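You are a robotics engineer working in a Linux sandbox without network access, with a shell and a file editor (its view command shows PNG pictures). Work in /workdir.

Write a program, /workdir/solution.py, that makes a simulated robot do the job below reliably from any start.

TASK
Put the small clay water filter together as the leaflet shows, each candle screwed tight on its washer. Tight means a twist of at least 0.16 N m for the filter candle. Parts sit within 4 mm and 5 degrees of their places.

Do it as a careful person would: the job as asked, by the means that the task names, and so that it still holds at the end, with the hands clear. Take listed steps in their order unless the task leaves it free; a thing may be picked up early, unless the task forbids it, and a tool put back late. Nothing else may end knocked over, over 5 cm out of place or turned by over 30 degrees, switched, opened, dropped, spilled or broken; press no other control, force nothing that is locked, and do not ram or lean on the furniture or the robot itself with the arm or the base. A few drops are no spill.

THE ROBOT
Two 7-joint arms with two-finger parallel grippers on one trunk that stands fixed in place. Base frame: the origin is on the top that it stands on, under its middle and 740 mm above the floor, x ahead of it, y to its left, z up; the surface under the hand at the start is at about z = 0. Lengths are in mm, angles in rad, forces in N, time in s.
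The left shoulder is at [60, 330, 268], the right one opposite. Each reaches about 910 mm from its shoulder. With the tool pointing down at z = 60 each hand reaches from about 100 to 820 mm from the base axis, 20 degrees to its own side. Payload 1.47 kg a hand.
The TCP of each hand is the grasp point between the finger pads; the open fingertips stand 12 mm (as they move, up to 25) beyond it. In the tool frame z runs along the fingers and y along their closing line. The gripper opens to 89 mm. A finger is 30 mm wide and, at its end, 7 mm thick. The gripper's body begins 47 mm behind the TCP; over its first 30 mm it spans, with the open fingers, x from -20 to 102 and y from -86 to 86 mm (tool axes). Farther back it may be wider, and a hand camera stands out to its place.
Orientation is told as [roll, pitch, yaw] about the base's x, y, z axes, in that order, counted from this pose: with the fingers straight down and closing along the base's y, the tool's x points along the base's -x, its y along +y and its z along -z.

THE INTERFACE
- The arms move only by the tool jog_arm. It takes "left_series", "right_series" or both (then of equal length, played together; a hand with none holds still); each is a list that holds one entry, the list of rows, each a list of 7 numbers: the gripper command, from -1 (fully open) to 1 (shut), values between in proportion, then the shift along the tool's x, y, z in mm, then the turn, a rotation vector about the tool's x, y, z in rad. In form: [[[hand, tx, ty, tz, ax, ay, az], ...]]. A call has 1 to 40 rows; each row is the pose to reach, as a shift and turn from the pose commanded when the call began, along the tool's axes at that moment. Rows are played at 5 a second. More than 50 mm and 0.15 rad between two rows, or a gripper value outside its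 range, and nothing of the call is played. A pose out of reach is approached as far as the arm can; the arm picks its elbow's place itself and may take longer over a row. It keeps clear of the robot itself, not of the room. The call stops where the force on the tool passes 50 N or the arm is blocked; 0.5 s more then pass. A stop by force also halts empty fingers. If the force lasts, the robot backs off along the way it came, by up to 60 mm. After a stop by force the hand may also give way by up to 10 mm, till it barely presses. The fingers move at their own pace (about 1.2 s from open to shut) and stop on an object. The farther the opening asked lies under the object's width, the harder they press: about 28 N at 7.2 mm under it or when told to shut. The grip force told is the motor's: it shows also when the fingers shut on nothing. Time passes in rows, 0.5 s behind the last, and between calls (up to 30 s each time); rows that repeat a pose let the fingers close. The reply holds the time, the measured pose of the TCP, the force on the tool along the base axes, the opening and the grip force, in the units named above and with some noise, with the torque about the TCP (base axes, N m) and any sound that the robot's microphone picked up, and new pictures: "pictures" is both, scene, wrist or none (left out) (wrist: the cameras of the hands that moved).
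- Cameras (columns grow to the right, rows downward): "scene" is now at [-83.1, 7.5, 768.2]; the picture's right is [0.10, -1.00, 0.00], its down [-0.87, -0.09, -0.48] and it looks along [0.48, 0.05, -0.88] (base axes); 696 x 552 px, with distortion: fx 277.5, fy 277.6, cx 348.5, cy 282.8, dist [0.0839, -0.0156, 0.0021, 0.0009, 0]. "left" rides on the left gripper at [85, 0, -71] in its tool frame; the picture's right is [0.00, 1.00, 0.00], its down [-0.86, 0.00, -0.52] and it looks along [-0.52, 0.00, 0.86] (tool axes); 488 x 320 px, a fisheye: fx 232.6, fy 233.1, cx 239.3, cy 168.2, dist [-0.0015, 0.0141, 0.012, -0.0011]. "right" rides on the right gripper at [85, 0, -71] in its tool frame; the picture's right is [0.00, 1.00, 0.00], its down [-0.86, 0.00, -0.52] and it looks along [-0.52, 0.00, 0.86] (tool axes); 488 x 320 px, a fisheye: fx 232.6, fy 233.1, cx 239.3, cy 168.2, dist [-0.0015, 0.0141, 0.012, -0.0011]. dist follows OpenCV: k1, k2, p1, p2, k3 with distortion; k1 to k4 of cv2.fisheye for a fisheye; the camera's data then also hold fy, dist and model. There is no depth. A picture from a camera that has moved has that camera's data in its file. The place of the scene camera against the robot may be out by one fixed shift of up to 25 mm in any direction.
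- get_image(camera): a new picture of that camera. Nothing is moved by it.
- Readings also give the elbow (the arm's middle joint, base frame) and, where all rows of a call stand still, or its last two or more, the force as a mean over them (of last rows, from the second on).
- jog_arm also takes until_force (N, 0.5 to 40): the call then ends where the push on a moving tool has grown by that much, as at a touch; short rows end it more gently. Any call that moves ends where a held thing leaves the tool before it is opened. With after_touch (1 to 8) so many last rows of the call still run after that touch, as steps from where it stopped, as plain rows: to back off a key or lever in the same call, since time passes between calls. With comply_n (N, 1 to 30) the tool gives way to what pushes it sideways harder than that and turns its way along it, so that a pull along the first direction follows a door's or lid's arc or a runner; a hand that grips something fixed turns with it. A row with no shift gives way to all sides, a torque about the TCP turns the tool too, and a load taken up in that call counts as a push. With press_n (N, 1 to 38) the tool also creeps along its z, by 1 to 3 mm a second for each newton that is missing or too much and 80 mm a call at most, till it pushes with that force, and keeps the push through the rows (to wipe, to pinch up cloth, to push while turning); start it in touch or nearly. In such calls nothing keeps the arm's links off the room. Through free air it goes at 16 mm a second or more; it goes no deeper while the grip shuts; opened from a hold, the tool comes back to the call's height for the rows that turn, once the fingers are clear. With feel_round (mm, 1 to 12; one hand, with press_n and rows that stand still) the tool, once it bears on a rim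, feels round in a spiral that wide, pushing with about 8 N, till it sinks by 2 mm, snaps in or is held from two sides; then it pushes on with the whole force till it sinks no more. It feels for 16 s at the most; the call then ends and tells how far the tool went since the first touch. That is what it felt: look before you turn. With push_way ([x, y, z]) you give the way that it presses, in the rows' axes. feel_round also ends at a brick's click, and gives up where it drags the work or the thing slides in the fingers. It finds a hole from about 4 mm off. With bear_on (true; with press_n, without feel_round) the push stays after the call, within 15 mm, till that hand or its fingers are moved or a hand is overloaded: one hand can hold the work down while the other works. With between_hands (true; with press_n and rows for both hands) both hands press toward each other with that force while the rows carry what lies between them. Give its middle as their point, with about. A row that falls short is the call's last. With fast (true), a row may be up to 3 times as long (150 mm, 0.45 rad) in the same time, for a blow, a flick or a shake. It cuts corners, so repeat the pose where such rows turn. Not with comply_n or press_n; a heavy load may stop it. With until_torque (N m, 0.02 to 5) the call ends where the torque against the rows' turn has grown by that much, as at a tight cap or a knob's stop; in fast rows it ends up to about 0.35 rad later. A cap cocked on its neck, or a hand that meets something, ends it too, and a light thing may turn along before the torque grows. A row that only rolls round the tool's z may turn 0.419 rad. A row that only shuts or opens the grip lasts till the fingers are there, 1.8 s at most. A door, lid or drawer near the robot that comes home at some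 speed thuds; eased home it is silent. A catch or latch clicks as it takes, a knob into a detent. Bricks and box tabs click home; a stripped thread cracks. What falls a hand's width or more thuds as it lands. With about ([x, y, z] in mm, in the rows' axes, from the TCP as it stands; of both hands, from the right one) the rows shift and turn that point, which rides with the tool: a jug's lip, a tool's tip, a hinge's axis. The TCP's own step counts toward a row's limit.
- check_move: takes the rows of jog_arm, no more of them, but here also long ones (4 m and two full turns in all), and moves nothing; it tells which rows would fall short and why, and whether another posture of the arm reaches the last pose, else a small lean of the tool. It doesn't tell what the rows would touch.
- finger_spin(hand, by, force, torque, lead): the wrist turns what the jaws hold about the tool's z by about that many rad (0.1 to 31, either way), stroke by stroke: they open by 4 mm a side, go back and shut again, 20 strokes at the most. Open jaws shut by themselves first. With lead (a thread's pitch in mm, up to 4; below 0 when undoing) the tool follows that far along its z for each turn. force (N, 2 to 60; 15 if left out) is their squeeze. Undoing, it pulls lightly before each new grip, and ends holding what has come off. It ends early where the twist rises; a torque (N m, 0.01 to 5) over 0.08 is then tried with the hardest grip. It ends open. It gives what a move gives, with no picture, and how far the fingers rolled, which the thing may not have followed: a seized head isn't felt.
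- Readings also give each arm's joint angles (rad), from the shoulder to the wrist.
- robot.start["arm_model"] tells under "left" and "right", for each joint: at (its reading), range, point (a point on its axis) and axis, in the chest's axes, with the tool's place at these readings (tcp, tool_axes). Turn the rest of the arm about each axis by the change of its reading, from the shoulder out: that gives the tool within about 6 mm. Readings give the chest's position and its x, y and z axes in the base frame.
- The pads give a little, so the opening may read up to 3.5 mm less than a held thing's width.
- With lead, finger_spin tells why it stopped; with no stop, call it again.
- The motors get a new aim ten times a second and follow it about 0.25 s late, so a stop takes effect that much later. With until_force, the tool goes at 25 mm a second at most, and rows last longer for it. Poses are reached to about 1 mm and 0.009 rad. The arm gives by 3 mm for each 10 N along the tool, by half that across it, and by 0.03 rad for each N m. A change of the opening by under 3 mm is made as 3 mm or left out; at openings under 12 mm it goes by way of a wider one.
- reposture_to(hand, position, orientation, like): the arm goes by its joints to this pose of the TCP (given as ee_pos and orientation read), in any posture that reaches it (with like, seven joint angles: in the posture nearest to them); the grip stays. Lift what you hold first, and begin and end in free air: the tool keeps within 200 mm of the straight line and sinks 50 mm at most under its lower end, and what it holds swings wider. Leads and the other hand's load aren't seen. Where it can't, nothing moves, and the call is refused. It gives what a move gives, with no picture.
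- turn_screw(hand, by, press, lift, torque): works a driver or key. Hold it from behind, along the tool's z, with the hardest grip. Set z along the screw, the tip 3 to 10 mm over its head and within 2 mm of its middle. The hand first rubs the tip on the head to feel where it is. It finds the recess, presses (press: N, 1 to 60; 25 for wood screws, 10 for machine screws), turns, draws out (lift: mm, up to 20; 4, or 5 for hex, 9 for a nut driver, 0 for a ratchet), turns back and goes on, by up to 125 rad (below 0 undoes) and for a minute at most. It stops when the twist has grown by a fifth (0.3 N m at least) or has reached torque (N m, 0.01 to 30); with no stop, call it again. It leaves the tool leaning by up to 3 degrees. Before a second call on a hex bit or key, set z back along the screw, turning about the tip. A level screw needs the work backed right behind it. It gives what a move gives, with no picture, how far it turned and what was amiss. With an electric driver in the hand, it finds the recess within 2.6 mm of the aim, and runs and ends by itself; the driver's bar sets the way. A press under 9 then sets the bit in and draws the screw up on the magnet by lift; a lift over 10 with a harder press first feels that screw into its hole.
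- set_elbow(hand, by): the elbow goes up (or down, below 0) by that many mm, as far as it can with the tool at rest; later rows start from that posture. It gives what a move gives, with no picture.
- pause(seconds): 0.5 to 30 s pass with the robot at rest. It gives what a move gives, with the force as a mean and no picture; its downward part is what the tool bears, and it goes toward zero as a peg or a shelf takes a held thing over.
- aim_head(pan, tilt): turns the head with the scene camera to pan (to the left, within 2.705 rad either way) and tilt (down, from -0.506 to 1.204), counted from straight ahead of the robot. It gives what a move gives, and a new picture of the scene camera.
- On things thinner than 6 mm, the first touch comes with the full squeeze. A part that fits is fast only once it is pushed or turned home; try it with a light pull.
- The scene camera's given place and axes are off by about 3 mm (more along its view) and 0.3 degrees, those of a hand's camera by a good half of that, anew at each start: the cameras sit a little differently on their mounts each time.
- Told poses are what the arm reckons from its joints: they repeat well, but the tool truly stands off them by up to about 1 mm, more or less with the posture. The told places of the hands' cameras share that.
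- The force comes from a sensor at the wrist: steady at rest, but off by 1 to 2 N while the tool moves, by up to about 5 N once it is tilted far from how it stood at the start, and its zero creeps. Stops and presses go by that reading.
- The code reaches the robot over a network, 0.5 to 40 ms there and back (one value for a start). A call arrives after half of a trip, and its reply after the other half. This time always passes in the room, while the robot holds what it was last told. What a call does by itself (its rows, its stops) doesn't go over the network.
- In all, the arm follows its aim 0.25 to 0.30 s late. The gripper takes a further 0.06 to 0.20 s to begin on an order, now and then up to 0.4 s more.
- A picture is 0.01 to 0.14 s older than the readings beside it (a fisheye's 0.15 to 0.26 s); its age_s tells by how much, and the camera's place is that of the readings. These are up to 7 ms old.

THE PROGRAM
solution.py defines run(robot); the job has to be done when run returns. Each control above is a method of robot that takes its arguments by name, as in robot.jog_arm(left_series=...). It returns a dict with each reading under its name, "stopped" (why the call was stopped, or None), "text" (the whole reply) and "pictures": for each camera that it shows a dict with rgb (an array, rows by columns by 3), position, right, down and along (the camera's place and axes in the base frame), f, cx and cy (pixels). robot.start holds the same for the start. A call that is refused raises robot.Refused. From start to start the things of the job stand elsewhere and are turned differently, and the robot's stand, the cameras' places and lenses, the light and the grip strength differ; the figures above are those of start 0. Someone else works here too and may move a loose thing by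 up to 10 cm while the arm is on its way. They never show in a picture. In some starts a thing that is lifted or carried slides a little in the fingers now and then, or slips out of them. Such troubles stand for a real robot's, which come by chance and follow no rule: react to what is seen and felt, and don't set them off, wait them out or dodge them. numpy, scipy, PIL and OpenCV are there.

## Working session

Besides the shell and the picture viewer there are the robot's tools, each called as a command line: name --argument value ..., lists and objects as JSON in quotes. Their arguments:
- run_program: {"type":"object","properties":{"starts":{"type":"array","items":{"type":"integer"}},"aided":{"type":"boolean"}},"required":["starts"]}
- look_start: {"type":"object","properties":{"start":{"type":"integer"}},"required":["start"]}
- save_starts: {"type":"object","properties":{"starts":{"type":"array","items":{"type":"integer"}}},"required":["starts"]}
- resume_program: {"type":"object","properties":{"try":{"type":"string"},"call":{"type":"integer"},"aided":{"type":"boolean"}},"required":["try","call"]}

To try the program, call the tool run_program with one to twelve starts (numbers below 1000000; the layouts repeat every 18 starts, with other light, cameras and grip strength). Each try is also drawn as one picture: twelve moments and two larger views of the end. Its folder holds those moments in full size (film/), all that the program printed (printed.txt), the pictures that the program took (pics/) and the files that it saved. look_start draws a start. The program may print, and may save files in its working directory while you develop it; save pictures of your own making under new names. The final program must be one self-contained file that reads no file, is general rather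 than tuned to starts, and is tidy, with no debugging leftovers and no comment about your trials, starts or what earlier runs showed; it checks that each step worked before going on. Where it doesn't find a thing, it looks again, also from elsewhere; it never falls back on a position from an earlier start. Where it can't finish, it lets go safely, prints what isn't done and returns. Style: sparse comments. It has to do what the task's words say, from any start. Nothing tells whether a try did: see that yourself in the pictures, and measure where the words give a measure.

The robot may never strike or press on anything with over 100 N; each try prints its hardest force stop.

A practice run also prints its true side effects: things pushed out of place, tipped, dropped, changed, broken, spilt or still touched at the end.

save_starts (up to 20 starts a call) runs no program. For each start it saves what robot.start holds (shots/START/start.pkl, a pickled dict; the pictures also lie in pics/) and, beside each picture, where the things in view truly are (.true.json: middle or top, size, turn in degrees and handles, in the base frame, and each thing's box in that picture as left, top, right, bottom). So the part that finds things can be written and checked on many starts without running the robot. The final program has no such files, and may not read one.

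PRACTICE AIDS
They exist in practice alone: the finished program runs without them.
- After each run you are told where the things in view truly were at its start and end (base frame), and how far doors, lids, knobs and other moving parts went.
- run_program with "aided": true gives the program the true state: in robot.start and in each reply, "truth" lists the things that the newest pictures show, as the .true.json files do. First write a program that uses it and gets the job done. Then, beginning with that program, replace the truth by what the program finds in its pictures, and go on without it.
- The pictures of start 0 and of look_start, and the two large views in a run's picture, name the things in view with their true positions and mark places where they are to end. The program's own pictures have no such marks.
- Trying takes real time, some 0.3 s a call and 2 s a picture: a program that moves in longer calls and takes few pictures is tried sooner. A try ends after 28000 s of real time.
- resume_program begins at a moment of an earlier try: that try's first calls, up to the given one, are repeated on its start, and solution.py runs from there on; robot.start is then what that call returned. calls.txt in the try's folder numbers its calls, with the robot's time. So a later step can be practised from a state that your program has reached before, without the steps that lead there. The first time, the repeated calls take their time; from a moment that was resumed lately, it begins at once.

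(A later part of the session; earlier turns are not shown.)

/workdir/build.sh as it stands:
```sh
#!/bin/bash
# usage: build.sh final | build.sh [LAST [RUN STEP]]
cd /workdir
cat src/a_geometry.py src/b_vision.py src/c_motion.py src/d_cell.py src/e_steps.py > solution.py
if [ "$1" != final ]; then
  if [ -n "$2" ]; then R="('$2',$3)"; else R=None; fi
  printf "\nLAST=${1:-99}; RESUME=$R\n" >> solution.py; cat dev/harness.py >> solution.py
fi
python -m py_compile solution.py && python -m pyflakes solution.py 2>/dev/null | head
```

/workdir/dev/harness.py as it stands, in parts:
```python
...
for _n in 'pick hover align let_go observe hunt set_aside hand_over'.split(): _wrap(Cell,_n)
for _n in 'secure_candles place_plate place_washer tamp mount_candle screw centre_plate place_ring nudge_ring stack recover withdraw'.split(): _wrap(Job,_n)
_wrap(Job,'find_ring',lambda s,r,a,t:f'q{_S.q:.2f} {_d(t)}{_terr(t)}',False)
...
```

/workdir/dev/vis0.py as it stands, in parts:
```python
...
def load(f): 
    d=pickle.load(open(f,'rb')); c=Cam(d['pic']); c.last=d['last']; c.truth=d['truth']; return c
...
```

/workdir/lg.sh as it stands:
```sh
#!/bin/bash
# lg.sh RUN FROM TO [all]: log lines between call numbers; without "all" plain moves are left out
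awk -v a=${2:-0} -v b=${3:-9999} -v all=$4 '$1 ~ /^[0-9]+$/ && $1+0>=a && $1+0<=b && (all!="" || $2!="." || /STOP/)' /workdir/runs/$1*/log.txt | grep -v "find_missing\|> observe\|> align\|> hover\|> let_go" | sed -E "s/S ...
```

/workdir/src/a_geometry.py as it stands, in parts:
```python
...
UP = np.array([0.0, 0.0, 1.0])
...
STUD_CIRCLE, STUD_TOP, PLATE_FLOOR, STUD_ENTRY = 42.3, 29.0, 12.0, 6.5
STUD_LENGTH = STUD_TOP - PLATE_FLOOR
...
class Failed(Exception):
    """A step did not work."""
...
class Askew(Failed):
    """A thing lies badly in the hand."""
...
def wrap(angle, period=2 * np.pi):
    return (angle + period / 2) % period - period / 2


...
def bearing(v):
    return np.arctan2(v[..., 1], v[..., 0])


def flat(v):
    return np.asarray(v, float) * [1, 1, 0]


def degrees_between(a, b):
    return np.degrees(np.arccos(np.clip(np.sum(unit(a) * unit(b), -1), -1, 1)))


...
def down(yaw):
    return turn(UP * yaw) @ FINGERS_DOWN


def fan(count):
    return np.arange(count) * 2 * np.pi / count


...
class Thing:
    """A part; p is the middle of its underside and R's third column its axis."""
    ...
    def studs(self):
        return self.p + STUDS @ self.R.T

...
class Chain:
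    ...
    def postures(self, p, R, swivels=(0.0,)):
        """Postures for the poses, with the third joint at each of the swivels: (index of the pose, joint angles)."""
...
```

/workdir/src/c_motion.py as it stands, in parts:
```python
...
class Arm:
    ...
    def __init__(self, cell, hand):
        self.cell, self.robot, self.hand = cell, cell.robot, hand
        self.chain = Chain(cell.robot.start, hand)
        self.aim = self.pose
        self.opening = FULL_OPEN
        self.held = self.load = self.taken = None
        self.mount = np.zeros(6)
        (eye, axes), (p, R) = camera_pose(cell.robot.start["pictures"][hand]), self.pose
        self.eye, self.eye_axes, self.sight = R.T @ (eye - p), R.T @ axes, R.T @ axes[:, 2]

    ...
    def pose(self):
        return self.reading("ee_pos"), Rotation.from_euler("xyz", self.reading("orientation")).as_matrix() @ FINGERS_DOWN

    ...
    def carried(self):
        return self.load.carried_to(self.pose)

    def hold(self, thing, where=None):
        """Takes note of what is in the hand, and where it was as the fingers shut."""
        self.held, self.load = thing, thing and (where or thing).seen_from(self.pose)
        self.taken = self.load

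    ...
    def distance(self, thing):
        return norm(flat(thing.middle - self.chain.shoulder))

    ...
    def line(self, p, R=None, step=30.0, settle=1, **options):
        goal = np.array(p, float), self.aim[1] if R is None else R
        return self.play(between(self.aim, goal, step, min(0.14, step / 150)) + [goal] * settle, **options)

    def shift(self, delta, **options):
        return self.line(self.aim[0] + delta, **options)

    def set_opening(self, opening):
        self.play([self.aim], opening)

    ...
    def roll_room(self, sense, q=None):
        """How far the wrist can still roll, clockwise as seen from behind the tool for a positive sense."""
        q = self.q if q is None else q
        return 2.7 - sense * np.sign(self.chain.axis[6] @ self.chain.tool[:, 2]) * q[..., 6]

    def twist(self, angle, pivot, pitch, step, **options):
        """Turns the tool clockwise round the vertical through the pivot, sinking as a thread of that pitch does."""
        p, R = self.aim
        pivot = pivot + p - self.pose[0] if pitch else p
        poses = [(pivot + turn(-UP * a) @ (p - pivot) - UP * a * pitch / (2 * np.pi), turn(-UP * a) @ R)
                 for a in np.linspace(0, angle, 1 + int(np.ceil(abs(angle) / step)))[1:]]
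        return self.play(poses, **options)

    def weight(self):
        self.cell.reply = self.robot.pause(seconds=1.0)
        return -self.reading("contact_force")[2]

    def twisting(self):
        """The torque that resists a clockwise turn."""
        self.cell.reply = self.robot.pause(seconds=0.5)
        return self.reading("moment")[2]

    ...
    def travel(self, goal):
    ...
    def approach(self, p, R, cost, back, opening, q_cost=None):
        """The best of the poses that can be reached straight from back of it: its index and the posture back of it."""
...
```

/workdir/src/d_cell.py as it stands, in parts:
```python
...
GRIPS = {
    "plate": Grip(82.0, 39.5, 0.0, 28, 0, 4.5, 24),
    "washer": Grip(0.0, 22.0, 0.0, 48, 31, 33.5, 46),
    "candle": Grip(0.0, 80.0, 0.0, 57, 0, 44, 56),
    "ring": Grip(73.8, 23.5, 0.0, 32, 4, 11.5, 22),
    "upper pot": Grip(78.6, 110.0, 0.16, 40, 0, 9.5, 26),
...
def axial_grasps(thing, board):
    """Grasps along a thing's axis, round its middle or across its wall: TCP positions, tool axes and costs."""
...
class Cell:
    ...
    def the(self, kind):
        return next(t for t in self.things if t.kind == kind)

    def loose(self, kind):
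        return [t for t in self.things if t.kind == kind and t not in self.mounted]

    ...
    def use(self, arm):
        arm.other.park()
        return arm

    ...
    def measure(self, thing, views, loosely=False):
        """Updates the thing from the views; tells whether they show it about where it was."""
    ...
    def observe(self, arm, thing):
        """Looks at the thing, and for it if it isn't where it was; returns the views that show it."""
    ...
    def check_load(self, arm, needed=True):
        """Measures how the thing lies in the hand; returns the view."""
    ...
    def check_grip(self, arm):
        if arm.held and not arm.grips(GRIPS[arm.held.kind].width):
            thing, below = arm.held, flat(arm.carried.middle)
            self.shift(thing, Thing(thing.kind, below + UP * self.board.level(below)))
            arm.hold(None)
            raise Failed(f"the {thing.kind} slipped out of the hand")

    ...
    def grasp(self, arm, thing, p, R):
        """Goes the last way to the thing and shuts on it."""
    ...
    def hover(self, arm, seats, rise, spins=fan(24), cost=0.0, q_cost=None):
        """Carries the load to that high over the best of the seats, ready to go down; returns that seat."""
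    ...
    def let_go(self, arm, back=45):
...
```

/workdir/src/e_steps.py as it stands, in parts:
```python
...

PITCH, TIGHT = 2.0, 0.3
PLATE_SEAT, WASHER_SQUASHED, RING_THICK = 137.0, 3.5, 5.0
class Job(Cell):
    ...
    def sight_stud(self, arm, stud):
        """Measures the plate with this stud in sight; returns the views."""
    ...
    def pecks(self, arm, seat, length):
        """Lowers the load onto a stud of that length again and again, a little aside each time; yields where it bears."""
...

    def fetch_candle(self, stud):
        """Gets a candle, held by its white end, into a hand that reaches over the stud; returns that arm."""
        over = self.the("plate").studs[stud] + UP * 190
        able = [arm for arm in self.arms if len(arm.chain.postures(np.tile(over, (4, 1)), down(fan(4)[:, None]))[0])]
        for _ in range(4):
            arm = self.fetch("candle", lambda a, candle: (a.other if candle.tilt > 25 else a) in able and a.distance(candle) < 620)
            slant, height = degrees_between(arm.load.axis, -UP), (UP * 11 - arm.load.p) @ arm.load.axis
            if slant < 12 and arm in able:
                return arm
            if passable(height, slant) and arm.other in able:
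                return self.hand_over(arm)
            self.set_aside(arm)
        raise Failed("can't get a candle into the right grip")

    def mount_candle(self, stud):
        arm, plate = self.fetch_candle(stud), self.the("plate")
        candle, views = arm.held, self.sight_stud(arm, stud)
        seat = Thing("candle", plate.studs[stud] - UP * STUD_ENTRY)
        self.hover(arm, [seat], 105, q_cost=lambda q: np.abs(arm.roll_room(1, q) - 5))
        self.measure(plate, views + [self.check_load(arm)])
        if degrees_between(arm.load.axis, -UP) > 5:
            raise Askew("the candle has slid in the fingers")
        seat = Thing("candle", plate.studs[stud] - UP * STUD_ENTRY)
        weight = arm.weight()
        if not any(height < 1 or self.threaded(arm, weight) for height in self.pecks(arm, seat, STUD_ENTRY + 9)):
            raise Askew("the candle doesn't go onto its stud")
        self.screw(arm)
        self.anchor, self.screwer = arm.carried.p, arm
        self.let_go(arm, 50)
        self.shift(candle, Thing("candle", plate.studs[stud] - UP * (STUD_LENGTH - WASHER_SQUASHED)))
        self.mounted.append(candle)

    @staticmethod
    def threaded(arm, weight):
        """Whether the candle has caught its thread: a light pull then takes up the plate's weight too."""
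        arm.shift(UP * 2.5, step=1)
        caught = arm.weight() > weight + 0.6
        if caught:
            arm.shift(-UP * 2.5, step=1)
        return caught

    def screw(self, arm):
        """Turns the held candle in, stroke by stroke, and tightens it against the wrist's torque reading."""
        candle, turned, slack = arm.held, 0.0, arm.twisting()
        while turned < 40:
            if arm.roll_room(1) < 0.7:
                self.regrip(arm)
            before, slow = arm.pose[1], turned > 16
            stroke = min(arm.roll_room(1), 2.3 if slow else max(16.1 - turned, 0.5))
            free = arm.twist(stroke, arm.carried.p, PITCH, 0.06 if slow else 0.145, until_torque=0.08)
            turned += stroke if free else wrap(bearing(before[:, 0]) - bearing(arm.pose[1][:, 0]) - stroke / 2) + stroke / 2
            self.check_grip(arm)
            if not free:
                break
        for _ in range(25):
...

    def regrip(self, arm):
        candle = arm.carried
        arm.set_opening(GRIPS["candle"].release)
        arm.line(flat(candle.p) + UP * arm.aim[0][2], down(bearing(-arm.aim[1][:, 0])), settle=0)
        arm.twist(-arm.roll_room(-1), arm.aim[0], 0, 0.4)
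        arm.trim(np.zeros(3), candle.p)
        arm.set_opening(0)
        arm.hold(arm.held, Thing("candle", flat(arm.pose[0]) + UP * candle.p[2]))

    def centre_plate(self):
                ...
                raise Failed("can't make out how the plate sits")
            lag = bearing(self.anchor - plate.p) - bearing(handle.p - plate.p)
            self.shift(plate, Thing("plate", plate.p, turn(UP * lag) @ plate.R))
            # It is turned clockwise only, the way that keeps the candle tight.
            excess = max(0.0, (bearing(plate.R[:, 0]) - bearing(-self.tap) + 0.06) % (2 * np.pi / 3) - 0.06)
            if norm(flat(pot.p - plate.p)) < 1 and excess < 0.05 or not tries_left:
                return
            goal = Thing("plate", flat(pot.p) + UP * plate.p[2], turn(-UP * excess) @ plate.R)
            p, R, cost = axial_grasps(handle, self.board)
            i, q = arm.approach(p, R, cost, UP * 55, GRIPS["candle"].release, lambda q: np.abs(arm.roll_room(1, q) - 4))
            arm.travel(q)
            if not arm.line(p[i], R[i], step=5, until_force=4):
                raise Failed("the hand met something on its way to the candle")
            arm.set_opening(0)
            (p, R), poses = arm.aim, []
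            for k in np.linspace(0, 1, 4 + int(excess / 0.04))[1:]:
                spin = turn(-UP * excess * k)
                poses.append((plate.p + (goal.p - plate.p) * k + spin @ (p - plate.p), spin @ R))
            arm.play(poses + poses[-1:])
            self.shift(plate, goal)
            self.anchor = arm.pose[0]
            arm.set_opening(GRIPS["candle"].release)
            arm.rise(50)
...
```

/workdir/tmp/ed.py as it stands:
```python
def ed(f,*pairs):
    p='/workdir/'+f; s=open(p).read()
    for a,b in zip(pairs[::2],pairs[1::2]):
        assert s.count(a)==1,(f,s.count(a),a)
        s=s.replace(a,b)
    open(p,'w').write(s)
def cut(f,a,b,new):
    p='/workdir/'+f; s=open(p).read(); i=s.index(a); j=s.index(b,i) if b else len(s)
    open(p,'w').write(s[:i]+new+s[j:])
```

```bash
cd /workdir && W=130 ./lg.sh 032_start2 165 330 all | grep -v 'approach\|twisting' | sed -n 25,110p
```

```text
 188 = lower False off [-0.2 0.3 7.1]
 189 . jog l t267 [495. 150.2 263.6] w 43.1 g 20.8 F [-0.4 0.2 -1.1] Mz 0.0 q7 2.21 
 190 . jog l t268 [495.2 149.5 263.4] w 43.1 g 20.6 F [-0.6 0.1 -0.1] Mz 0.01 q7 2.21 force': 1.5} STOP 3
 190 = lower False off [2. -1.1 9.3]
 191 . jog l t270 [494.3 151.7 263.4] w 43.1 g 20.6 F [0. 0.2 -1.2] Mz 0.0 q7 2.20 
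 192 . jog l t271 [494.6 151.7 261.7] w 43.1 g 21.2 F [0.1 0.1 -1.2] Mz 0.01 q7 2.21 force': 1.5} STOP 5
 192 = lower False off [0.9 0.8 7.6]
 193 . jog l t272 [493.6 151. 263.6] w 43.1 g 20.5 F [-0.1 0.1 -1.1] Mz 0.0 q7 2.21 
 194 . jog l t274 [493.9 150.6 257.8] w 43.1 g 20.7 F [-0.3 -0.3 0.3] Mz 0.03 q7 2.21 force': 1.5} STOP 8
 194 = lower False off [0.1 -0.1 3.7]
 195 . jog l t276 [492.4 151. 263.2] w 43.1 g 20.7 F [-0.3 0.3 -2.8] Mz 0.0 q7 2.21 
 196 . jog l t278 [493.1 150.8 257.9] w 43.1 g 20.8 F [0.3 0.1 0.] Mz 0.01 q7 2.21 force': 1.5} STOP 9
 196 = lower False off [-0.5 0.1 3.8]
 197 . jog l t279 [493. 149.7 263.2] w 43.1 g 20.5 F [-0.5 1.4 -2.] Mz -0.03 q7 2.22 
 198 . jog l t280 [493. 149.5 263.3] w 43.1 g 20.6 F [-0.8 0.5 -2.5] Mz -0.03 q7 2.21 force': 1.5} STOP 3
 198 = lower False off [-0.5 -1.1 9.2]
 199 . jog l t281 [493.9 149.2 263.9] w 43.1 g 20.9 F [-1.8 1.1 -1.9] Mz -0.03 q7 2.22 
 200 . jog l t282 [493.8 149.1 264.2] w 43.1 g 20.6 F [-1.2 0.6 -2.] Mz -0.01 q7 2.22 force': 1.5} STOP 2
 200 = lower False off [0.3 -1.4 10.1]
 201 . jog l t283 [495.6 149.1 264.5] w 43.1 g 20.7 F [-4.1 -0.1 0.1] Mz -0.02 q7 2.22 
 202 . jog l t284 [496. 149.2 264.6] w 43.1 g 20.6 F [-1.9 0. -1.7] Mz 0.0 q7 2.22 force': 1.5} STOP 2
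 202 = lower False off [1.5 -1.4 10.5]
 203 . jog l t285 [495.8 150.3 264.8] w 43.1 g 20.5 F [-5.6 -1.2 1.4] Mz -0.01 q7 2.21 
 204 . jog l t286 [495.3 151.4 265.4] w 43.1 g 21.1 F [-2.7 -1.1 -1.4] Mz 0.02 q7 2.21 force': 1.5} STOP 3
 204 = lower False off [2. 0.1 11.3]
 205 . jog l t288 [495.7 151.5 265.5] w 43.1 g 21.1 F [-3.5 -2.8 1.9] Mz 0.03 q7 2.22 
 206 . jog l t289 [497. 153.3 265.8] w 43.1 g 20.3 F [0. 0.3 -1.8] Mz 0.0 q7 2.21 force': 1.5} STOP 3
 206 = lower False off [3.9 3. 11.7]
 207 . jog l t290 [492.6 152.4 264.5] w 43.1 g 21.3 F [0.9 -0.1 0.2] Mz -0.06 q7 2.22 
 208 . jog l t291 [492.4 152.6 264.4] w 43.1 g 20.9 F [-0.2 0. -1.9] Mz 0.01 q7 2.22 force': 1.5} STOP 2
 208 = lower False off [-0.9 3. 10.3]
 209 . jog l t292 [492.5 152.4 264.] w 43.1 g 21.3 F [-0.3 -0.3 -1.8] Mz 0.02 q7 2.20 
 210 . jog l t293 [492.7 152.2 262.9] w 43.1 g 21.2 F [-0.2 -0.3 -2.3] Mz 0.03 q7 2.20 force': 1.5} STOP 3
 210 = lower False off [-1.2 1.2 8.8]
 211 . jog l t294 [492.3 150.9 264.4] w 43.1 g 20.8 F [-0.1 0.3 -2.6] Mz 0.0 q7 2.21 
 212 . jog l t296 [491.6 150.4 258.3] w 43.1 g 21.7 F [0. 0.4 -2.4] Mz 0.01 q7 2.21 force': 1.5} STOP 8
 212 = lower False off [-2.1 -0.5 4.2]
 213 . jog l t298 [492.4 149.8 263.4] w 43.1 g 20.3 F [-0.1 0.2 -2.6] Mz 0.0 q7 2.21 
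 214 . jog l t300 [492.7 149.8 258.7] w 43.1 g 20.5 F [0. 0.4 -2.6] Mz 0.0 q7 2.21 force': 1.5} STOP 8
 214 = lower False off [-1.2 -0.6 4.6]
 215 . jog l t301 [491.9 148.9 263.6] w 43.1 g 20.8 F [-0.1 0.3 -2.8] Mz -0.01 q7 2.22 
 216 . jog l t303 [491.8 148.5 258.6] w 43.1 g 21.1 F [0. 0.2 -2.5] Mz 0.0 q7 2.22 force': 1.5} STOP 7
 216 = lower False off [-1.5 -1.9 4.5]
 217 . jog l t304 [493.3 148. 264.3] w 43.1 g 20.2 F [0. 0.2 -2.6] Mz 0.0 q7 2.22 
 218 . jog l t305 [493.1 147.7 263.4] w 43.1 g 20.8 F [-0.2 0.3 -3.] Mz -0.01 q7 2.22 force': 1.5} STOP 3
 218 = lower False off [-0.7 -3. 9.3]
 219 . jog l t306 [494.2 148.2 263.9] w 43.1 g 20.8 F [-0.5 0.2 -2.4] Mz -0.01 q7 2.21 
 220 . jog l t307 [494.2 148.3 263.7] w 43.1 g 20.7 F [-0.4 0.3 -2.9] Mz -0.01 q7 2.21 force': 1.5} STOP 3
 220 = lower False off [0.4 -2.4 9.6]
 221 . jog l t308 [495. 147.8 264.5] w 43.1 g 20.9 F [-3.6 0.8 -0.5] Mz 0.01 q7 2.22 
 222 . jog l t309 [495.7 148.1 265.] w 43.1 g 20.9 F [-1.7 0.1 -2.1] Mz 0.0 q7 2.22 force': 1.5} STOP 3
 222 = lower False off [1.9 -2.4 10.9]
 223 . jog l t310 [495.9 148.4 265.] w 43.1 g 20.9 F [-4.6 -0.9 1.] Mz 0.0 q7 2.21 
 224 . jog l t312 [496.1 148.8 265.4] w 43.1 g 20.9 F [-1.5 0. -1.8] Mz 0.02 q7 2.22 force': 1.5} STOP 3
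 224 = lower False off [2.6 -1.8 11.3]
 225 . jog l t313 [497.1 149.3 294.8] w 43.1 g 20.3 F [-0.1 0.1 -2.8] Mz 0.0 q7 2.21 
 225 ! mount_candle Askew the candle doesn't go onto its stud
 225 > recover the candle doesn't go onto its stud 1
 225 > set_aside L
 226 . rep l t315 [469.6 25.9 356.9] w 43.1 g 20.8 F [0.6 0.3 -2.9] Mz -0.02 q7 2.20 
 227 . rep l t317 [405.9 -96.2 155.3] w 43.1 g 20.9 F [-0.1 0.2 -2.8] Mz 0.0 q7 2.20 
 229 = check_load q0.66/0.66 v45 mid [1.5 0. 39.9] axis [0.7 0.2 -57.3] err[0.3 1.3 1.2] tt1 ty153.0
 230 . jog l t320 [405. -97.1 121.9] w 43.1 g 21.1 F [-0.1 0. -2.6] Mz 0.0 q7 2.21 force': 5} STOP 9
 231 . jog l t321 [405.2 -96.5 132.1] w 43.1 g 20.8 F [-0.2 0.1 -3.] Mz 0.0 q7 2.21 
 231 ! align Failed the candle met something on its way down
 231 ! set_aside Failed the candle met something on its way down
 231 > mount_candle 0
 232 . rep l t324 [446.3 139.1 382.2] w 43.1 g 20.4 F [0.3 0.2 -2.9] Mz -0.01 q7 0.98 
 233 . rep l t325 [464.8 131.7 284.] w 43.1 g 22.4 F [3.6 0.7 15.5] Mz -0.16 q7 0.98 
 233 ! mount_candle Failed the left arm was stopped on its way
 233 > recover the left arm was stopped on its way 2
 233 > mount_candle 0
 234 . rep l t326 [464.1 131.2 283.7] w 43.1 g 21.1 F [2.9 0.3 14.1] Mz -0.15 q7 0.98 
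 234 ! mount_candle Failed the left arm was stopped on its way
 234 > recover the left arm was stopped on its way 3
 234 > set_aside L
 235 . rep l t327 [442.2 60.4 337.9] w 43.1 g 20.9 F [0.6 0.1 -2.2] Mz -0.03 q7 1.01 
 236 . rep l t329 [401.4 -9.6 161.2] w 56.3 g 21.6 F [-5.9 -4.5 6.1] Mz 0.72 q7 1.10 
 236 ! hover Failed the left arm was stopped on its way
 236 ! set_aside Failed the left arm was stopped on its way
 236 > mount_candle 0
 237 . rep l t331 [427.9 36.8 268.5] w 22.4 g 1.6 F [5.8 -0.8 6.7] Mz 0.01 q7 0.88 STOP stopped (left hand): the held thing left t
 237 ! mount_candle Failed the left arm was stopped on its way
 237 > recover the left arm was stopped on its way 4
 237 > mount_candle 0
 237 > pick L <candle [614.3 569.8 57.2] tilt 0.0>
```

```bash
cd /workdir && cat > tmp/e1.py <<'E'
import sys; sys.path.insert(0,'tmp')
from ed import *
cut('src/e_steps.py','    def mount_candle(self, stud):','    def regrip(self, arm):','''    def mount_candle(self, stud):
        arm, plate = self.regain_candle(stud) or self.start_candle(stud), self.the("plate")
        candle, tight = arm.held, self.screw(arm)
        if not tight and not self.threaded(arm):
            raise Askew("the candle doesn't catch its thread")
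        self.anchor, self.screwer = arm.carried.p, arm
        self.let_go(arm, 50)
        if not tight:
            raise Failed("the candle doesn't tighten")
        self.shift(candle, Thing("candle", plate.studs[stud] - UP * (STUD_LENGTH - WASHER_SQUASHED)))
        self.mounted.append(candle)

    def start_candle(self, stud):
        """Sets a candle onto the stud; returns the arm that holds it."""
        arm, plate = self.fetch_candle(stud), self.the("plate")
        views = self.sight_stud(arm, stud)
        self.hover(arm, [Thing("candle", plate.studs[stud] - UP * STUD_ENTRY)], 105,
                   q_cost=lambda q: np.abs(arm.roll_room(1, q) - 5))
        self.measure(plate, views + [self.check_load(arm)])
        if degrees_between(arm.load.axis, -UP) > 5:
            raise Askew("the candle has slid in the fingers")
        arm.burden = arm.weight()
        for height in self.pecks(arm, Thing("candle", plate.studs[stud] - UP * STUD_ENTRY), STUD_ENTRY + 9):
            if height < 3.5 or self.threaded(arm):
                return arm
        raise Askew("the candle doesn't go onto its stud")

    def regain_candle(self, stud):
        """Takes hold of a candle that was left on the stud, if there is one; returns that arm."""
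        plate = self.the("plate")
        for candle in self.loose("candle"):
            if norm(flat(candle.p - plate.studs[stud])) < 20 and all(candle is not arm.held for arm in self.arms):
                arm = self.use(min(self.reaching(stud), key=lambda a: a.distance(candle)))
                self.observe(arm, candle)
                if candle.tilt < 6 and norm(flat(candle.p - plate.studs[stud])) < 4:
                    arm.burden = arm.weight() + CANDLE_WEIGHT
                    self.take_hold(arm, candle)
                    arm.hold(candle)
                    return arm
        return None

    def take_hold(self, arm, candle):
        """Grips a candle that stands on its stud."""
        release = GRIPS["candle"].release
        arm.set_opening(release)
        p, R, cost = axial_grasps(candle, self.board)
        i, q = arm.approach(p, R, cost, UP * 55, release, lambda q: np.abs(arm.roll_room(1, q) - 4))
        arm.travel(q)
        self.grasp(arm, candle, p[i], R[i])

    @staticmethod
    def threaded(arm):
        """Whether the candle has caught its thread: a light pull then takes up the plate's weight too."""
        arm.shift(UP * 4, step=2)
        caught = arm.weight() > arm.burden + 1.0
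        if caught:
            arm.shift(-UP * 4, step=2)
        return caught

    def screw(self, arm):
        """Turns the held candle in, stroke by stroke; tells whether the wrist then feels it tight."""
        turned, slack = 0.0, arm.twisting()
        while turned < 40:
            if arm.roll_room(1) < 0.7:
                self.regrip(arm)
            before, slow = arm.pose[1], turned > 16
            stroke = min(arm.roll_room(1), 2.3 if slow else max(16.1 - turned, 0.5))
            free = arm.twist(stroke, arm.carried.p, PITCH, 0.06 if slow else 0.145, until_torque=0.08)
            turned += stroke if free else wrap(bearing(before[:, 0]) - bearing(arm.pose[1][:, 0]) - stroke / 2) + stroke / 2
            self.check_grip(arm)
            if not free:
                break
        for _ in range(25):
            if arm.roll_room(1) < 0.1:
                self.regrip(arm)
            if arm.twisting() - slack > TIGHT:
                return True
            arm.twist(0.035, arm.carried.p, PITCH, 0.035)
        return False

''')
ed('src/e_steps.py','''    def fetch_candle(self, stud):
        """Gets a candle, held by its white end, into a hand that reaches over the stud; returns that arm."""
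        over = self.the("plate").studs[stud] + UP * 190
        able = [arm for arm in self.arms if len(arm.chain.postures(np.tile(over, (4, 1)), down(fan(4)[:, None]))[0])]
''','''    def reaching(self, stud):
        over = np.tile(self.the("plate").studs[stud] + UP * 190, (4, 1))
        return [arm for arm in self.arms if len(arm.chain.postures(over, down(fan(4)[:, None]))[0])] or self.arms

    def fetch_candle(self, stud):
        """Gets a candle, held by its white end, into a hand that reaches over the stud; returns that arm."""
        able = self.reaching(stud)
''','''            p, R, cost = axial_grasps(handle, self.board)
            i, q = arm.approach(p, R, cost, UP * 55, GRIPS["candle"].release, lambda q: np.abs(arm.roll_room(1, q) - 4))
            arm.travel(q)
            if not arm.line(p[i], R[i], step=5, until_force=4):
                raise Failed("the hand met something on its way to the candle")
            arm.set_opening(0)
''','''            self.take_hold(arm, handle)
''','PITCH, TIGHT = 2.0, 0.3','PITCH, TIGHT, CANDLE_WEIGHT = 2.0, 0.3, 1.2')
ed('src/c_motion.py','''        self.held = self.load = self.taken = None
''','''        self.held = self.load = self.taken = None
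        self.burden = 0.0
''')
ed('dev/harness.py',"tamp mount_candle screw","tamp mount_candle take_hold screw")
E
python tmp/e1.py && ./build.sh
```

```text
(no output)
```

run_program --starts '[2,9]' --aided true

```text
start 2: the program ran to its end; ended at 507 s after 351 calls; force stops 0; side effects: filter candle0 is still touched; picture: runs/034_start2/film.png
truly, at the start (base frame, mm): candle plate middle [435.0, -170.0, 27.0], turned 90.0 degrees; rubber washer middle [620.0, -242.0, 21.0], turned 90.0 degrees; rubber washer middle [620.0, -186.0, 21.0], turned 90.0 degrees; rubber washer middle [620.0, -130.0, 21.0], turned 90.0 degrees; sealing ring middle [575.0, -15.0, 23.0], turned 90.0 degrees; upper clay pot middle [485.0, 578.0, 71.0], turned -95.0 degrees; clay lid middle [575.0, 355.0, 35.0], turned 90.0 degrees; filter candle middle [615.0, 570.0, 58.0], turned 90.0 degrees; filter candle middle [653.0, 654.0, 27.0], turned 166.0 degrees; filter candle middle [273.0, 212.0, 23.0], turned 160.0 degrees; lower clay pot middle [486.0, 170.0, 85.0], turned 90.0 degrees; filter leaflet middle [230.0, 460.0, 133.0], turned 90.0 degrees; filter board middle [505.0, 170.0, 10.0], turned 90.0 degrees
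truly, at the end (base frame, mm): candle plate middle [504.0, 337.0, 294.0], turned 108.0 degrees; rubber washer middle [463.0, 323.0, 298.0], turned 149.0 degrees; rubber washer middle [512.0, 376.0, 287.0], turned 153.0 degrees; sealing ring middle [575.0, -15.0, 23.0], turned 90.0 degrees; upper clay pot middle [485.0, 578.0, 71.0], turned -95.0 degrees; clay lid middle [575.0, 355.0, 35.0], turned 90.0 degrees; filter candle middle [539.0, 314.0, 340.0], turned 116.0 degrees; filter candle middle [653.0, 654.0, 27.0], turned 166.0 degrees; filter candle middle [273.0, 212.0, 23.0], turned 160.0 degrees; lower clay pot middle [502.0, 179.0, 85.0], turned 65.0 degrees; filter board middle [505.0, 170.0, 10.0], turned 90.0 degrees; filter leaflet middle [230.0, 460.0, 133.0], turned 90.0 degrees
the candle slipped out of the hand; trying again
the candle doesn't tighten; trying again
the plate isn't where it was; trying again
the plate isn't where it was; trying again
the plate isn't where it was; trying again
^^^^
RuntimeError: dev budget

start 9: the program ran to its end; ended at 936 s after 542 calls; force stops 0; side effects: none; picture: runs/034_start9/film.png
truly, at the start (base frame, mm): candle plate middle [117.0, -145.0, 27.0], turned 45.0 degrees; rubber washer middle [197.0, -327.0, 21.0], turned 45.0 degrees; rubber washer middle [236.0, -287.0, 21.0], turned 45.0 degrees; rubber washer middle [276.0, -247.0, 21.0], turned 45.0 degrees; sealing ring middle [325.0, -134.0, 23.0], turned 45.0 degrees; upper clay pot middle [598.0, 336.0, 71.0], turned 45.0 degrees; clay lid middle [587.0, 127.0, 35.0], turned 45.0 degrees; filter candle middle [848.0, 292.0, 22.0], turned -7.0 degrees; filter candle middle [742.0, 201.0, 34.0], turned 90.0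 degrees; filter candle middle [464.0, 274.0, 34.0], turned 102.0 degrees; lower clay pot middle [393.0, 59.0, 85.0], turned 45.0 degrees; filter board middle [407.0, 46.0, 10.0], turned 45.0 degrees; filter leaflet middle [418.0, 457.0, 133.0], turned 44.0 degrees
truly, at the end (base frame, mm): candle plate middle [372.0, 83.0, 164.0], turned -75.0 degrees; upper clay pot middle [371.0, 82.0, 225.0], turned 165.0 degrees; clay lid middle [372.0, 82.0, 299.0], turned -45.0 degrees; filter leaflet middle [418.0, 457.0, 133.0], turned 44.0 degrees
the hand met something on its way to the candle; trying again
The filter is put together.
```

```bash
cd /workdir; grep '####\| ! ' runs/034_start2/log.txt | cut -c1-150; grep '####\| ! ' runs/034_start9/log.txt | cut -c1-150; W=140 ./lg.sh 034_start2 160 335 all | grep -v 'approach\|twisting' | head -120
```

```text
   0 #### step 0 call 0 cpu 1
  54 #### step 1 call 54 cpu 20
  54 #### step 2 call 54 cpu 20
  82 #### step 3 call 82 cpu 24
 109 #### step 4 call 109 cpu 27
 136 #### step 5 call 136 cpu 31
 165 #### step 6 call 165 cpu 34
 178  ! pick Failed the candle slipped out of the hand
 178 ! mount_candle Failed the candle slipped out of the hand
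 276 ! mount_candle Failed the candle doesn't tighten
 308  ! observe Lost the plate isn't where it was
 308 ! mount_candle Lost the plate isn't where it was
 326  ! observe Lost the plate isn't where it was
 326 ! mount_candle Lost the plate isn't where it was
 332   ! align Failed the candle met something on its way down
 332  ! set_aside Failed the candle met something on its way down
 351  ! observe Lost the plate isn't where it was
 351 ! mount_candle Lost the plate isn't where it was
 352  #### end cpu 62
   0 #### step 0 call 0 cpu 1
  62 #### step 1 call 62 cpu 17
  62 #### step 2 call 62 cpu 17
  92 #### step 3 call 92 cpu 21
 120 #### step 4 call 120 cpu 25
 147 #### step 5 call 147 cpu 28
 147   ! approach Blocked the right hand has no free way in
 147  ! pick Blocked the right hand has no free way in
 177 #### step 6 call 177 cpu 32
 252 #### step 7 call 252 cpu 38
 327 #### step 8 call 327 cpu 44
 340  ! pick Failed the hand met something on its way to the candle
 340 ! mount_candle Failed the hand met something on its way to the candle
 423 #### step 9 call 423 cpu 52
 443 #### step 10 call 443 cpu 56
 475 #### step 11 call 475 cpu 61
 508 #### step 12 call 508 cpu 66
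 542 #### end cpu 71
 160 . jog r t231 [421.7 145.3 231.] w 46.0 g 0.3 F [-0.1 0.4 0.] Mz -0.01 q7 1.18 
 163 . rep r t234 [359.4 146.7 257.1] w 46.0 g 0.1 F [-0.3 -0.1 -0.6] Mz 0.0 q7 1.22 
 165 = measure True q0.87 [v39,v40] <washer [419.5 146.7 162.6] tilt 0.2> err[-0.5 0.7 -0.4] tt0 ty165.0
 165 #### step 6 call 165 cpu 34
 165 > mount_candle 0
 166 . rep r t238 [461.3 -217.4 379.1] w 46.0 g 0.0 F [0.2 0.9 0.3] Mz -0.03 q7 0.61 
 167 . rep r t240 [281.7 -423.1 440.] w 46.0 g 0.0 F [-0.5 0.2 0.1] Mz -0.01 q7 -0.00 
 167 > pick L <candle [614.3 569.6 57.3] tilt 0.0>
 168 . jog l t241 [281.9 424.5 439.2] w 56.8 g 0.1 F [-0.2 0.1 -0.2] Mz 0.01 q7 -0.01 
 169 . rep l t244 [561.7 539.9 209.6] w 56.8 g 0.2 F [-0.2 0.4 -0.7] Mz -0.01 q7 0.18 
 171 = measure True q0.89 [v41] <candle [614.1 569.9 56.9] tilt 0.0> err[-0.9 -0.1 -1.1] tt0 ty90.0
 172 . rep l t246 [614.2 569.9 166.3] w 56.8 g 0.0 F [-0.4 0. 0.4] Mz 0.01 q7 -0.14 
 174 = measure True q0.84 [v41,v42] <candle [614.2 569.7 56.7] tilt 0.1> err[-0.8 -0.3 -1.3] tt0 ty90.0
 175 . jog l t249 [614.7 570.1 136.8] w 56.8 g 0.0 F [-0.1 0.1 -0.1] Mz 0.01 q7 -0.14 
 176 . jog l t251 [614.2 570.2 91.5] w 56.8 g 0.0 F [-0.1 0. -0.2] Mz 0.01 q7 -0.14 force': 4} 
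 177 . jog l t253 [614.3 569.8 91.7] w 43.6 g 21.3 F [-0.1 0. 0.1] Mz 0.01 q7 -0.14 
 178 . jog l t255 [616.9 569. 128.5] w 0.0 g 16.0 F [-0.2 -1.1 4.] Mz 0.01 q7 -0.14 STOP stopped in row 3 (left hand): the held thing left t
 178 ! pick Failed the candle slipped out of the hand
 178 ! mount_candle Failed the candle slipped out of the hand
 178 > recover the candle slipped out of the hand 1
 179 . jog l t256 [615.6 568.5 145.9] w 0.0 g 12.7 F [-0.2 0.2 -0.2] Mz 0.01 q7 -0.14 STOP stopped in row 2 (left hand): the held thing left
 179 > mount_candle 0
 179 > pick L <candle [617.1 568.9 57.2] tilt 0.0>
 180 . jog l t258 [615.6 568.5 145.9] w 56.8 g 0.0 F [-0.1 0.2 -0.1] Mz 0.0 q7 -0.14 
 181 . rep l t259 [564. 539.1 209.3] w 56.8 g 0.1 F [0.4 0.5 -0.3] Mz -0.01 q7 0.18 
 183 = measure True q0.89 [v43] <candle [614.1 568.3 57.] tilt 0.0> err[-0.9 -0.7 -1.] tt0 ty94.0
 184 . rep l t263 [613.8 568.5 167.2] w 56.8 g 0.1 F [-0.1 0. 0.1] Mz 0.0 q7 -0.15 
 186 = measure True q0.83 [v43,v44] <candle [614.2 568.4 56.7] tilt 0.1> err[-0.8 -0.6 -1.3] tt0 ty94.0
 187 . jog l t266 [614.5 568.5 137.6] w 56.8 g 0.1 F [-0.3 0.2 0.] Mz 0.0 q7 -0.15 
 188 . jog l t268 [614.3 568.7 92.] w 56.8 g 0.1 F [-0.2 0.2 0.1] Mz 0.01 q7 -0.15 force': 4} 
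 189 . jog l t270 [614.4 568.4 92.4] w 43.1 g 22.0 F [0. -0.2 0.4] Mz 0.0 q7 -0.15 
 190 . jog l t271 [614.2 568.5 122.5] w 43.1 g 21.9 F [0. 0. -1.3] Mz 0.01 q7 -0.15 
 191 . rep l t274 [525.4 336.4 318.4] w 43.1 g 22.2 F [-0.1 -0.2 -1.4] Mz 0.01 q7 -0.15 
 192 . rep l t276 [461.5 171.9 272.2] w 43.1 g 21.4 F [-0.2 0.3 -1.3] Mz 0.0 q7 -0.14 
 194 = measure True q0.84 [v45] <plate [455.5 170.3 164.] tilt 0.0> err[-0.5 0.3 0.] tt0 ty124.0 yaw -26.3 [0, 1, 2]
 195 . rep l t282 [493.4 152.6 357.1] w 43.1 g 21.7 F [-0.2 0. -1.4] Mz 0.0 q7 2.21 
 197 = check_load q0.71/0.71 v46 mid [-0.2 0.1 35.] axis [0.5 -0.1 -57.3] err[-0.5 0.6 0.1] tt0 ty-176.0
 197 = measure True q0.96 [v45,v46] <plate [455.3 170.3 164.] tilt 0.0> err[-0.7 0.3 0.] tt0 ty124.0 yaw -26.1 [0, 1, 2]
 198 = weight 1.40
 199 . jog l t289 [493. 151.8 267.4] w 43.1 g 21.6 F [-0.1 0. -1.5] Mz 0.01 q7 2.22 force': 5} 
 200 . jog l t293 [493.2 151.5 251.7] w 43.1 g 21.8 F [-0.5 0.3 -0.9] Mz 0.0 q7 2.22 force': 1.5} STOP 17
 200 = lower True off [-0.1 -0.3 -0.1]
 200 > screw L
 202 . jog l t305 [493.2 151.1 250.1] w 43.1 g 22.1 F [-0.2 0.3 -0.1] Mz 0.0 q7 -2.71 torque': 0.08} 
 203 . jog l t306 [493.2 151.1 250.] w 55.7 g 0.0 F [-0.1 0.2 0.] Mz 0.0 q7 -2.71 
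 204 . jog l t307 [493.1 151. 249.8] w 55.7 g 0.1 F [-0.1 0.3 -0.2] Mz 0.0 q7 -2.70 
 205 . jog l t310 [493.1 151. 249.6] w 55.7 g 0.0 F [-0.2 0.1 -0.3] Mz 0.0 q7 2.70 
 206 . jog l t312 [493.2 150.7 249.9] w 43.6 g 20.9 F [-0.1 0.3 -0.1] Mz 0.01 q7 2.70 
 207 . jog l t324 [494. 151.1 248.1] w 43.6 g 21.8 F [0. 0. -0.5] Mz 0.01 q7 -2.70 torque': 0.08} 
 208 . jog l t325 [494. 151.1 248.1] w 56.1 g 0.0 F [-0.2 0.2 -0.2] Mz 0.0 q7 -2.70 
 209 . jog l t326 [494. 151.1 248.1] w 56.1 g 0.0 F [-0.1 0. -0.2] Mz 0.0 q7 -2.70 
 210 . jog l t329 [494.7 151.2 248.9] w 56.1 g 0.0 F [-0.1 -0.2 -0.4] Mz 0.01 q7 2.70 
 211 . jog l t331 [493.2 151.7 248.7] w 56.1 g 0.0 F [-0.1 0.1 -0.2] Mz 0.0 q7 2.70 
 212 . jog l t332 [494.2 151.2 248.7] w 56.1 g 0.1 F [0. 0. -0.2] Mz -0.01 q7 2.70 
 213 . jog l t334 [493.8 150.5 248.9] w 44.0 g 21.2 F [-0.4 -0.1 -0.1] Mz 0.0 q7 2.70 
 214 . jog l t346 [494.3 150.6 247.2] w 44.0 g 21.2 F [0. -0.2 0.] Mz 0.03 q7 -2.70 torque': 0.08} 
 215 . jog l t347 [494.3 150.6 247.2] w 56.1 g 0.1 F [-0.1 0.2 0.1] Mz 0.0 q7 -2.70 
 216 . jog l t348 [494.3 150.6 247.2] w 56.1 g 0.0 F [-0.1 0.2 0.1] Mz -0.01 q7 -2.70 
 217 . jog l t352 [494.6 150.7 246.9] w 56.1 g 0.1 F [-0.1 -0.2 0.] Mz 0.0 q7 2.71 
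 218 . jog l t353 [494.4 150.4 247.] w 43.6 g 21.0 F [-2.6 -0.4 0.7] Mz 0.02 q7 2.70 
 219 . jog l t355 [494.2 150.3 246.9] w 43.6 g 21.7 F [-3. -0.5 0.5] Mz 0.04 q7 2.20 torque': 0.08} 
 220 . jog l t363 [493.9 150. 246.2] w 43.6 g 21.6 F [-1.7 1.7 0.1] Mz 0.03 q7 -0.10 torque': 0.08} 
 221 . jog l t368 [493.3 149.8 245.5] w 43.6 g 21.6 F [-0.2 -0.4 -0.2] Mz -0.02 q7 -1.30 torque': 0.08} STOP 22
 223 . jog l t370 [493.1 150.3 245.5] w 43.6 g 21.4 F [-1.2 0.2 0.1] Mz 0.1 q7 -1.33 
 225 . jog l t371 [492.5 150. 245.7] w 43.6 g 20.7 F [-2.5 -0.6 0.5] Mz 0.2 q7 -1.36 
 227 . jog l t373 [492.7 150. 245.8] w 43.6 g 21.0 F [-3.4 -0.6 0.7] Mz 0.25 q7 -1.39 
 229 . jog l t375 [492.8 149.8 245.9] w 43.6 g 21.0 F [-4.3 -0.6 0.5] Mz 0.3 q7 -1.43 
 231 . jog l t376 [492.9 149.6 246.] w 43.1 g 20.7 F [-4.3 -0.4 0.5] Mz 0.3 q7 -1.46 
 233 . jog l t378 [492.3 149.1 246.] w 43.1 g 20.7 F [-3.8 -1.3 0.1] Mz 0.3 q7 -1.50 
 235 . jog l t380 [491.9 149.3 246.1] w 43.1 g 20.1 F [-5.4 -2.1 1.] Mz 0.37 q7 -1.53 
 237 . jog l t382 [491.9 148.9 246.2] w 43.1 g 20.2 F [-4.6 -1.8 1.7] Mz 0.36 q7 -1.57 
 239 . jog l t384 [491.9 149.4 246.1] w 43.1 g 20.8 F [-5.8 -0.9 2.2] Mz 0.26 q7 -1.61 
 241 . jog l t386 [491.6 150.2 246.2] w 43.1 g 20.7 F [-4.8 0. 0.5] Mz 0.23 q7 -1.64 
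 243 . jog l t387 [492.3 150.4 246.] w 43.1 g 21.1 F [-6. 1.8 2.9] Mz 0.23 q7 -1.68 
 245 . jog l t389 [492. 151. 246.2] w 43.1 g 20.1 F [-5.4 2. 1.3] Mz 0.22 q7 -1.71 
 247 . jog l t391 [491.9 151.5 246.1] w 43.1 g 20.5 F [-5.5 2.2 1.6] Mz 0.22 q7 -1.75 
 249 . jog l t392 [492.3 151.5 246.] w 43.1 g 20.4 F [-5.1 3.3 2.2] Mz 0.19 q7 -1.78 
 251 . jog l t394 [492.2 151.5 246.1] w 43.1 g 20.6 F [-5.5 2.7 1.3] Mz 0.22 q7 -1.82 
 253 . jog l t396 [492.1 151.8 246.] w 43.1 g 21.1 F [-4.4 3.3 1.3] Mz 0.2 q7 -1.85 
 255 . jog l t398 [491.7 151.6 246.2] w 43.1 g 20.7 F [-5. 2.5 1.3] Mz 0.25 q7 -1.89 
 257 . jog l t400 [491.9 152. 246.1] w 43.1 g 20.7 F [-4.9 3.7 1.3] Mz 0.21 q7 -1.92 
 259 . jog l t401 [492.2 152. 246.1] w 43.1 g 21.0 F [-4.4 4.6 1.5] Mz 0.13 q7 -1.96 
 261 . jog l t403 [493.1 152.1 245.9] w 43.1 g 20.6 F [-4.5 4.3 2.9] Mz 0.13 q7 -1.99 
 263 . jog l t405 [493.1 152.7 246.1] w 43.1 g 20.6 F [-4.1 4.3 1.6] Mz 0.21 q7 -2.02 
 265 . jog l t406 [493.1 152.5 246.] w 43.1 g 20.9 F [-2.1 3.5 0.3] Mz 0.11 q7 -2.06 
 267 . jog l t408 [492.7 152.2 246.1] w 43.1 g 20.7 F [-3.9 4.3 1.5] Mz 0.22 q7 -2.09 
 269 . jog l t410 [492.5 152.4 246.1] w 43.1 g 20.7 F [-4.5 3.2 1.3] Mz 0.25 q7 -2.13 
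 271 . jog l t412 [492.9 152.3 246.] w 43.1 g 20.5 F [-4.8 3.6 2.7] Mz 0.18 q7 -2.17 
 272 . jog l t413 [492.5 152.1 246.4] w 43.1 g 20.5 F [-2.3 2.4 -3.3] Mz 0.08 q7 -2.17 
 273 = weight 3.60
 274 . jog l t416 [492.2 151.7 246.] w 43.1 g 20.3 F [-4.7 3.6 2.3] Mz 0.05 q7 -2.17 
 275 . jog l t417 [492.2 151.9 245.9] w 55.7 g 0.0 F [-0.2 -0.1 -0.4] Mz 0.0 q7 -2.17 
 276 . jog l t419 [493.1 150.3 295.6] w 55.7 g 0.2 F [-0.3 0.1 -0.4] Mz 0.0 q7 -2.18 
 276 ! mount_candle Failed the candle doesn't tighten
 276 > recover the candle doesn't tighten 2
 276 > mount_candle 0
 277 . rep l t420 [523.2 205.2 305.9] w 55.7 g 0.0 F [0. 0.2 0.5] Mz 0.0 q7 -2.00 
 279 = measure True q0.74 [v47] <candle [489.8 153.6 210.5] tilt 0.7> err[-1.2 1.6 0.5] tt0 ty89.0
 279 > pick L <candle [489.8 153.6 210.5] tilt 0.7>
 280 . jog l t422 [523.2 205.1 305.9] w 55.7 g 0.0 F [-0.1 -0.3 0.3] Mz 0.0 q7 -2.00 
 281 . rep l t423 [520.9 207.3 305.7] w 55.7 g 0.0 F [-0.1 -0.2 0.2] Mz 0.0 q7 -2.01 
 283 = measure True q0.75 [v48] <candle [489.9 153.9 210.5] tilt 0.7> err[-1.1 1.9 0.5] tt0 ty89.0
 284 . rep l t426 [489.6 154.3 319.9] w 55.7 g 0.1 F [-0.3 0. 0.1] Mz 0.0 q7 -1.98 
 286 = measure False q0.58 [v48,v49] <candle [489.9 153.9 210.5] tilt 0.7> err[-1.1 1.9 0.5] tt0 ty89.0
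 286 = measure True q0.75 [v48,v49] <candle [490.9 152.8 207.3] tilt 0.7> err[-0.1 0.8 -2.7] tt0 ty89.0
 287 . jog l t428 [489.7 154.3 287.1] w 55.7 g 0.1 F [0. -0.3 -0.2] Mz 0.0 q7 -1.98 
 288 . jog l t431 [490.2 153.5 241.5] w 55.7 g 0.0 F [-0.3 0. -0.2] Mz 0.0 q7 -1.98 force': 4} 
 289 . jog l t433 [490.3 153.5 241.9] w 44.0 g 21.1 F [-0.2 0.3 -0.1] Mz -0.02 q7 -1.98 
 290 . jog l t434 [490.5 153.5 272.] w 44.0 g 21.5 F [-0.2 0.3 -2.8] Mz 0.0 q7 -1.98 
 291 . rep l t436 [473.9 185.2 271.8] w 44.0 g 21.5 F [-0.3 0. -3.1] Mz 0.0 q7 -0.71 
 293 = measure False q0.11 [v50] <plate [455.3 170.3 164.] tilt 0.0> err[23.3 -7.7 -31.] tt1 ty157.0 yaw -26.1 []
 294 . rep l t440 [540.5 232.5 288.9] w 44.0 g 21.5 F [0. -0.4 -1.9] Mz -0.01 q7 -2.18 
 296 = measure False q0.00 [v51] <plate [455.3 170.3 164.] tilt 0.0> err[-37.7 -58.7 -50.] tt31 ty101.0 yaw -26.1 []
 297 . rep l t444 [517.3 150.6 321.1] w 44.0 g 21.4 F [-0.4 0.4 -2.5] Mz 0.0 q7 -2.77 
 299 = measure False q0.11 [v52] <plate [455.3 170.3 164.] tilt 0.0> err[-77.7 -20.7 -80.] tt1 ty37.0 yaw -26.1 []
 300 . rep l t447 [455.3 272.4 325.5] w 44.0 g 21.8 F [0.3 -0.1 -2.5] Mz -0.01 q7 -1.65 
 302 = measure False q0.00 [v53] <plate [455.3 170.3 164.] tilt 0.0> err[39.3 -96.7 -83.] tt16 ty127.0 yaw -26.1 []
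 302 = measure False q0.00 [v53] <plate [455.3 170.3 164.] tilt 0.0> err[39.3 -96.7 -83.] tt16 ty127.0 yaw -26.1 []
 303 . rep l t450 [455.5 230.3 362.] w 44.0 g 20.9 F [0.3 0.2 -2.5] Mz -0.01 q7 -1.52 
 306 . rep l t452 [455.9 345.6 370.4] w 44.0 g 21.5 F [0.5 0.2 -2.1] Mz -0.03 q7 -1.94 
```

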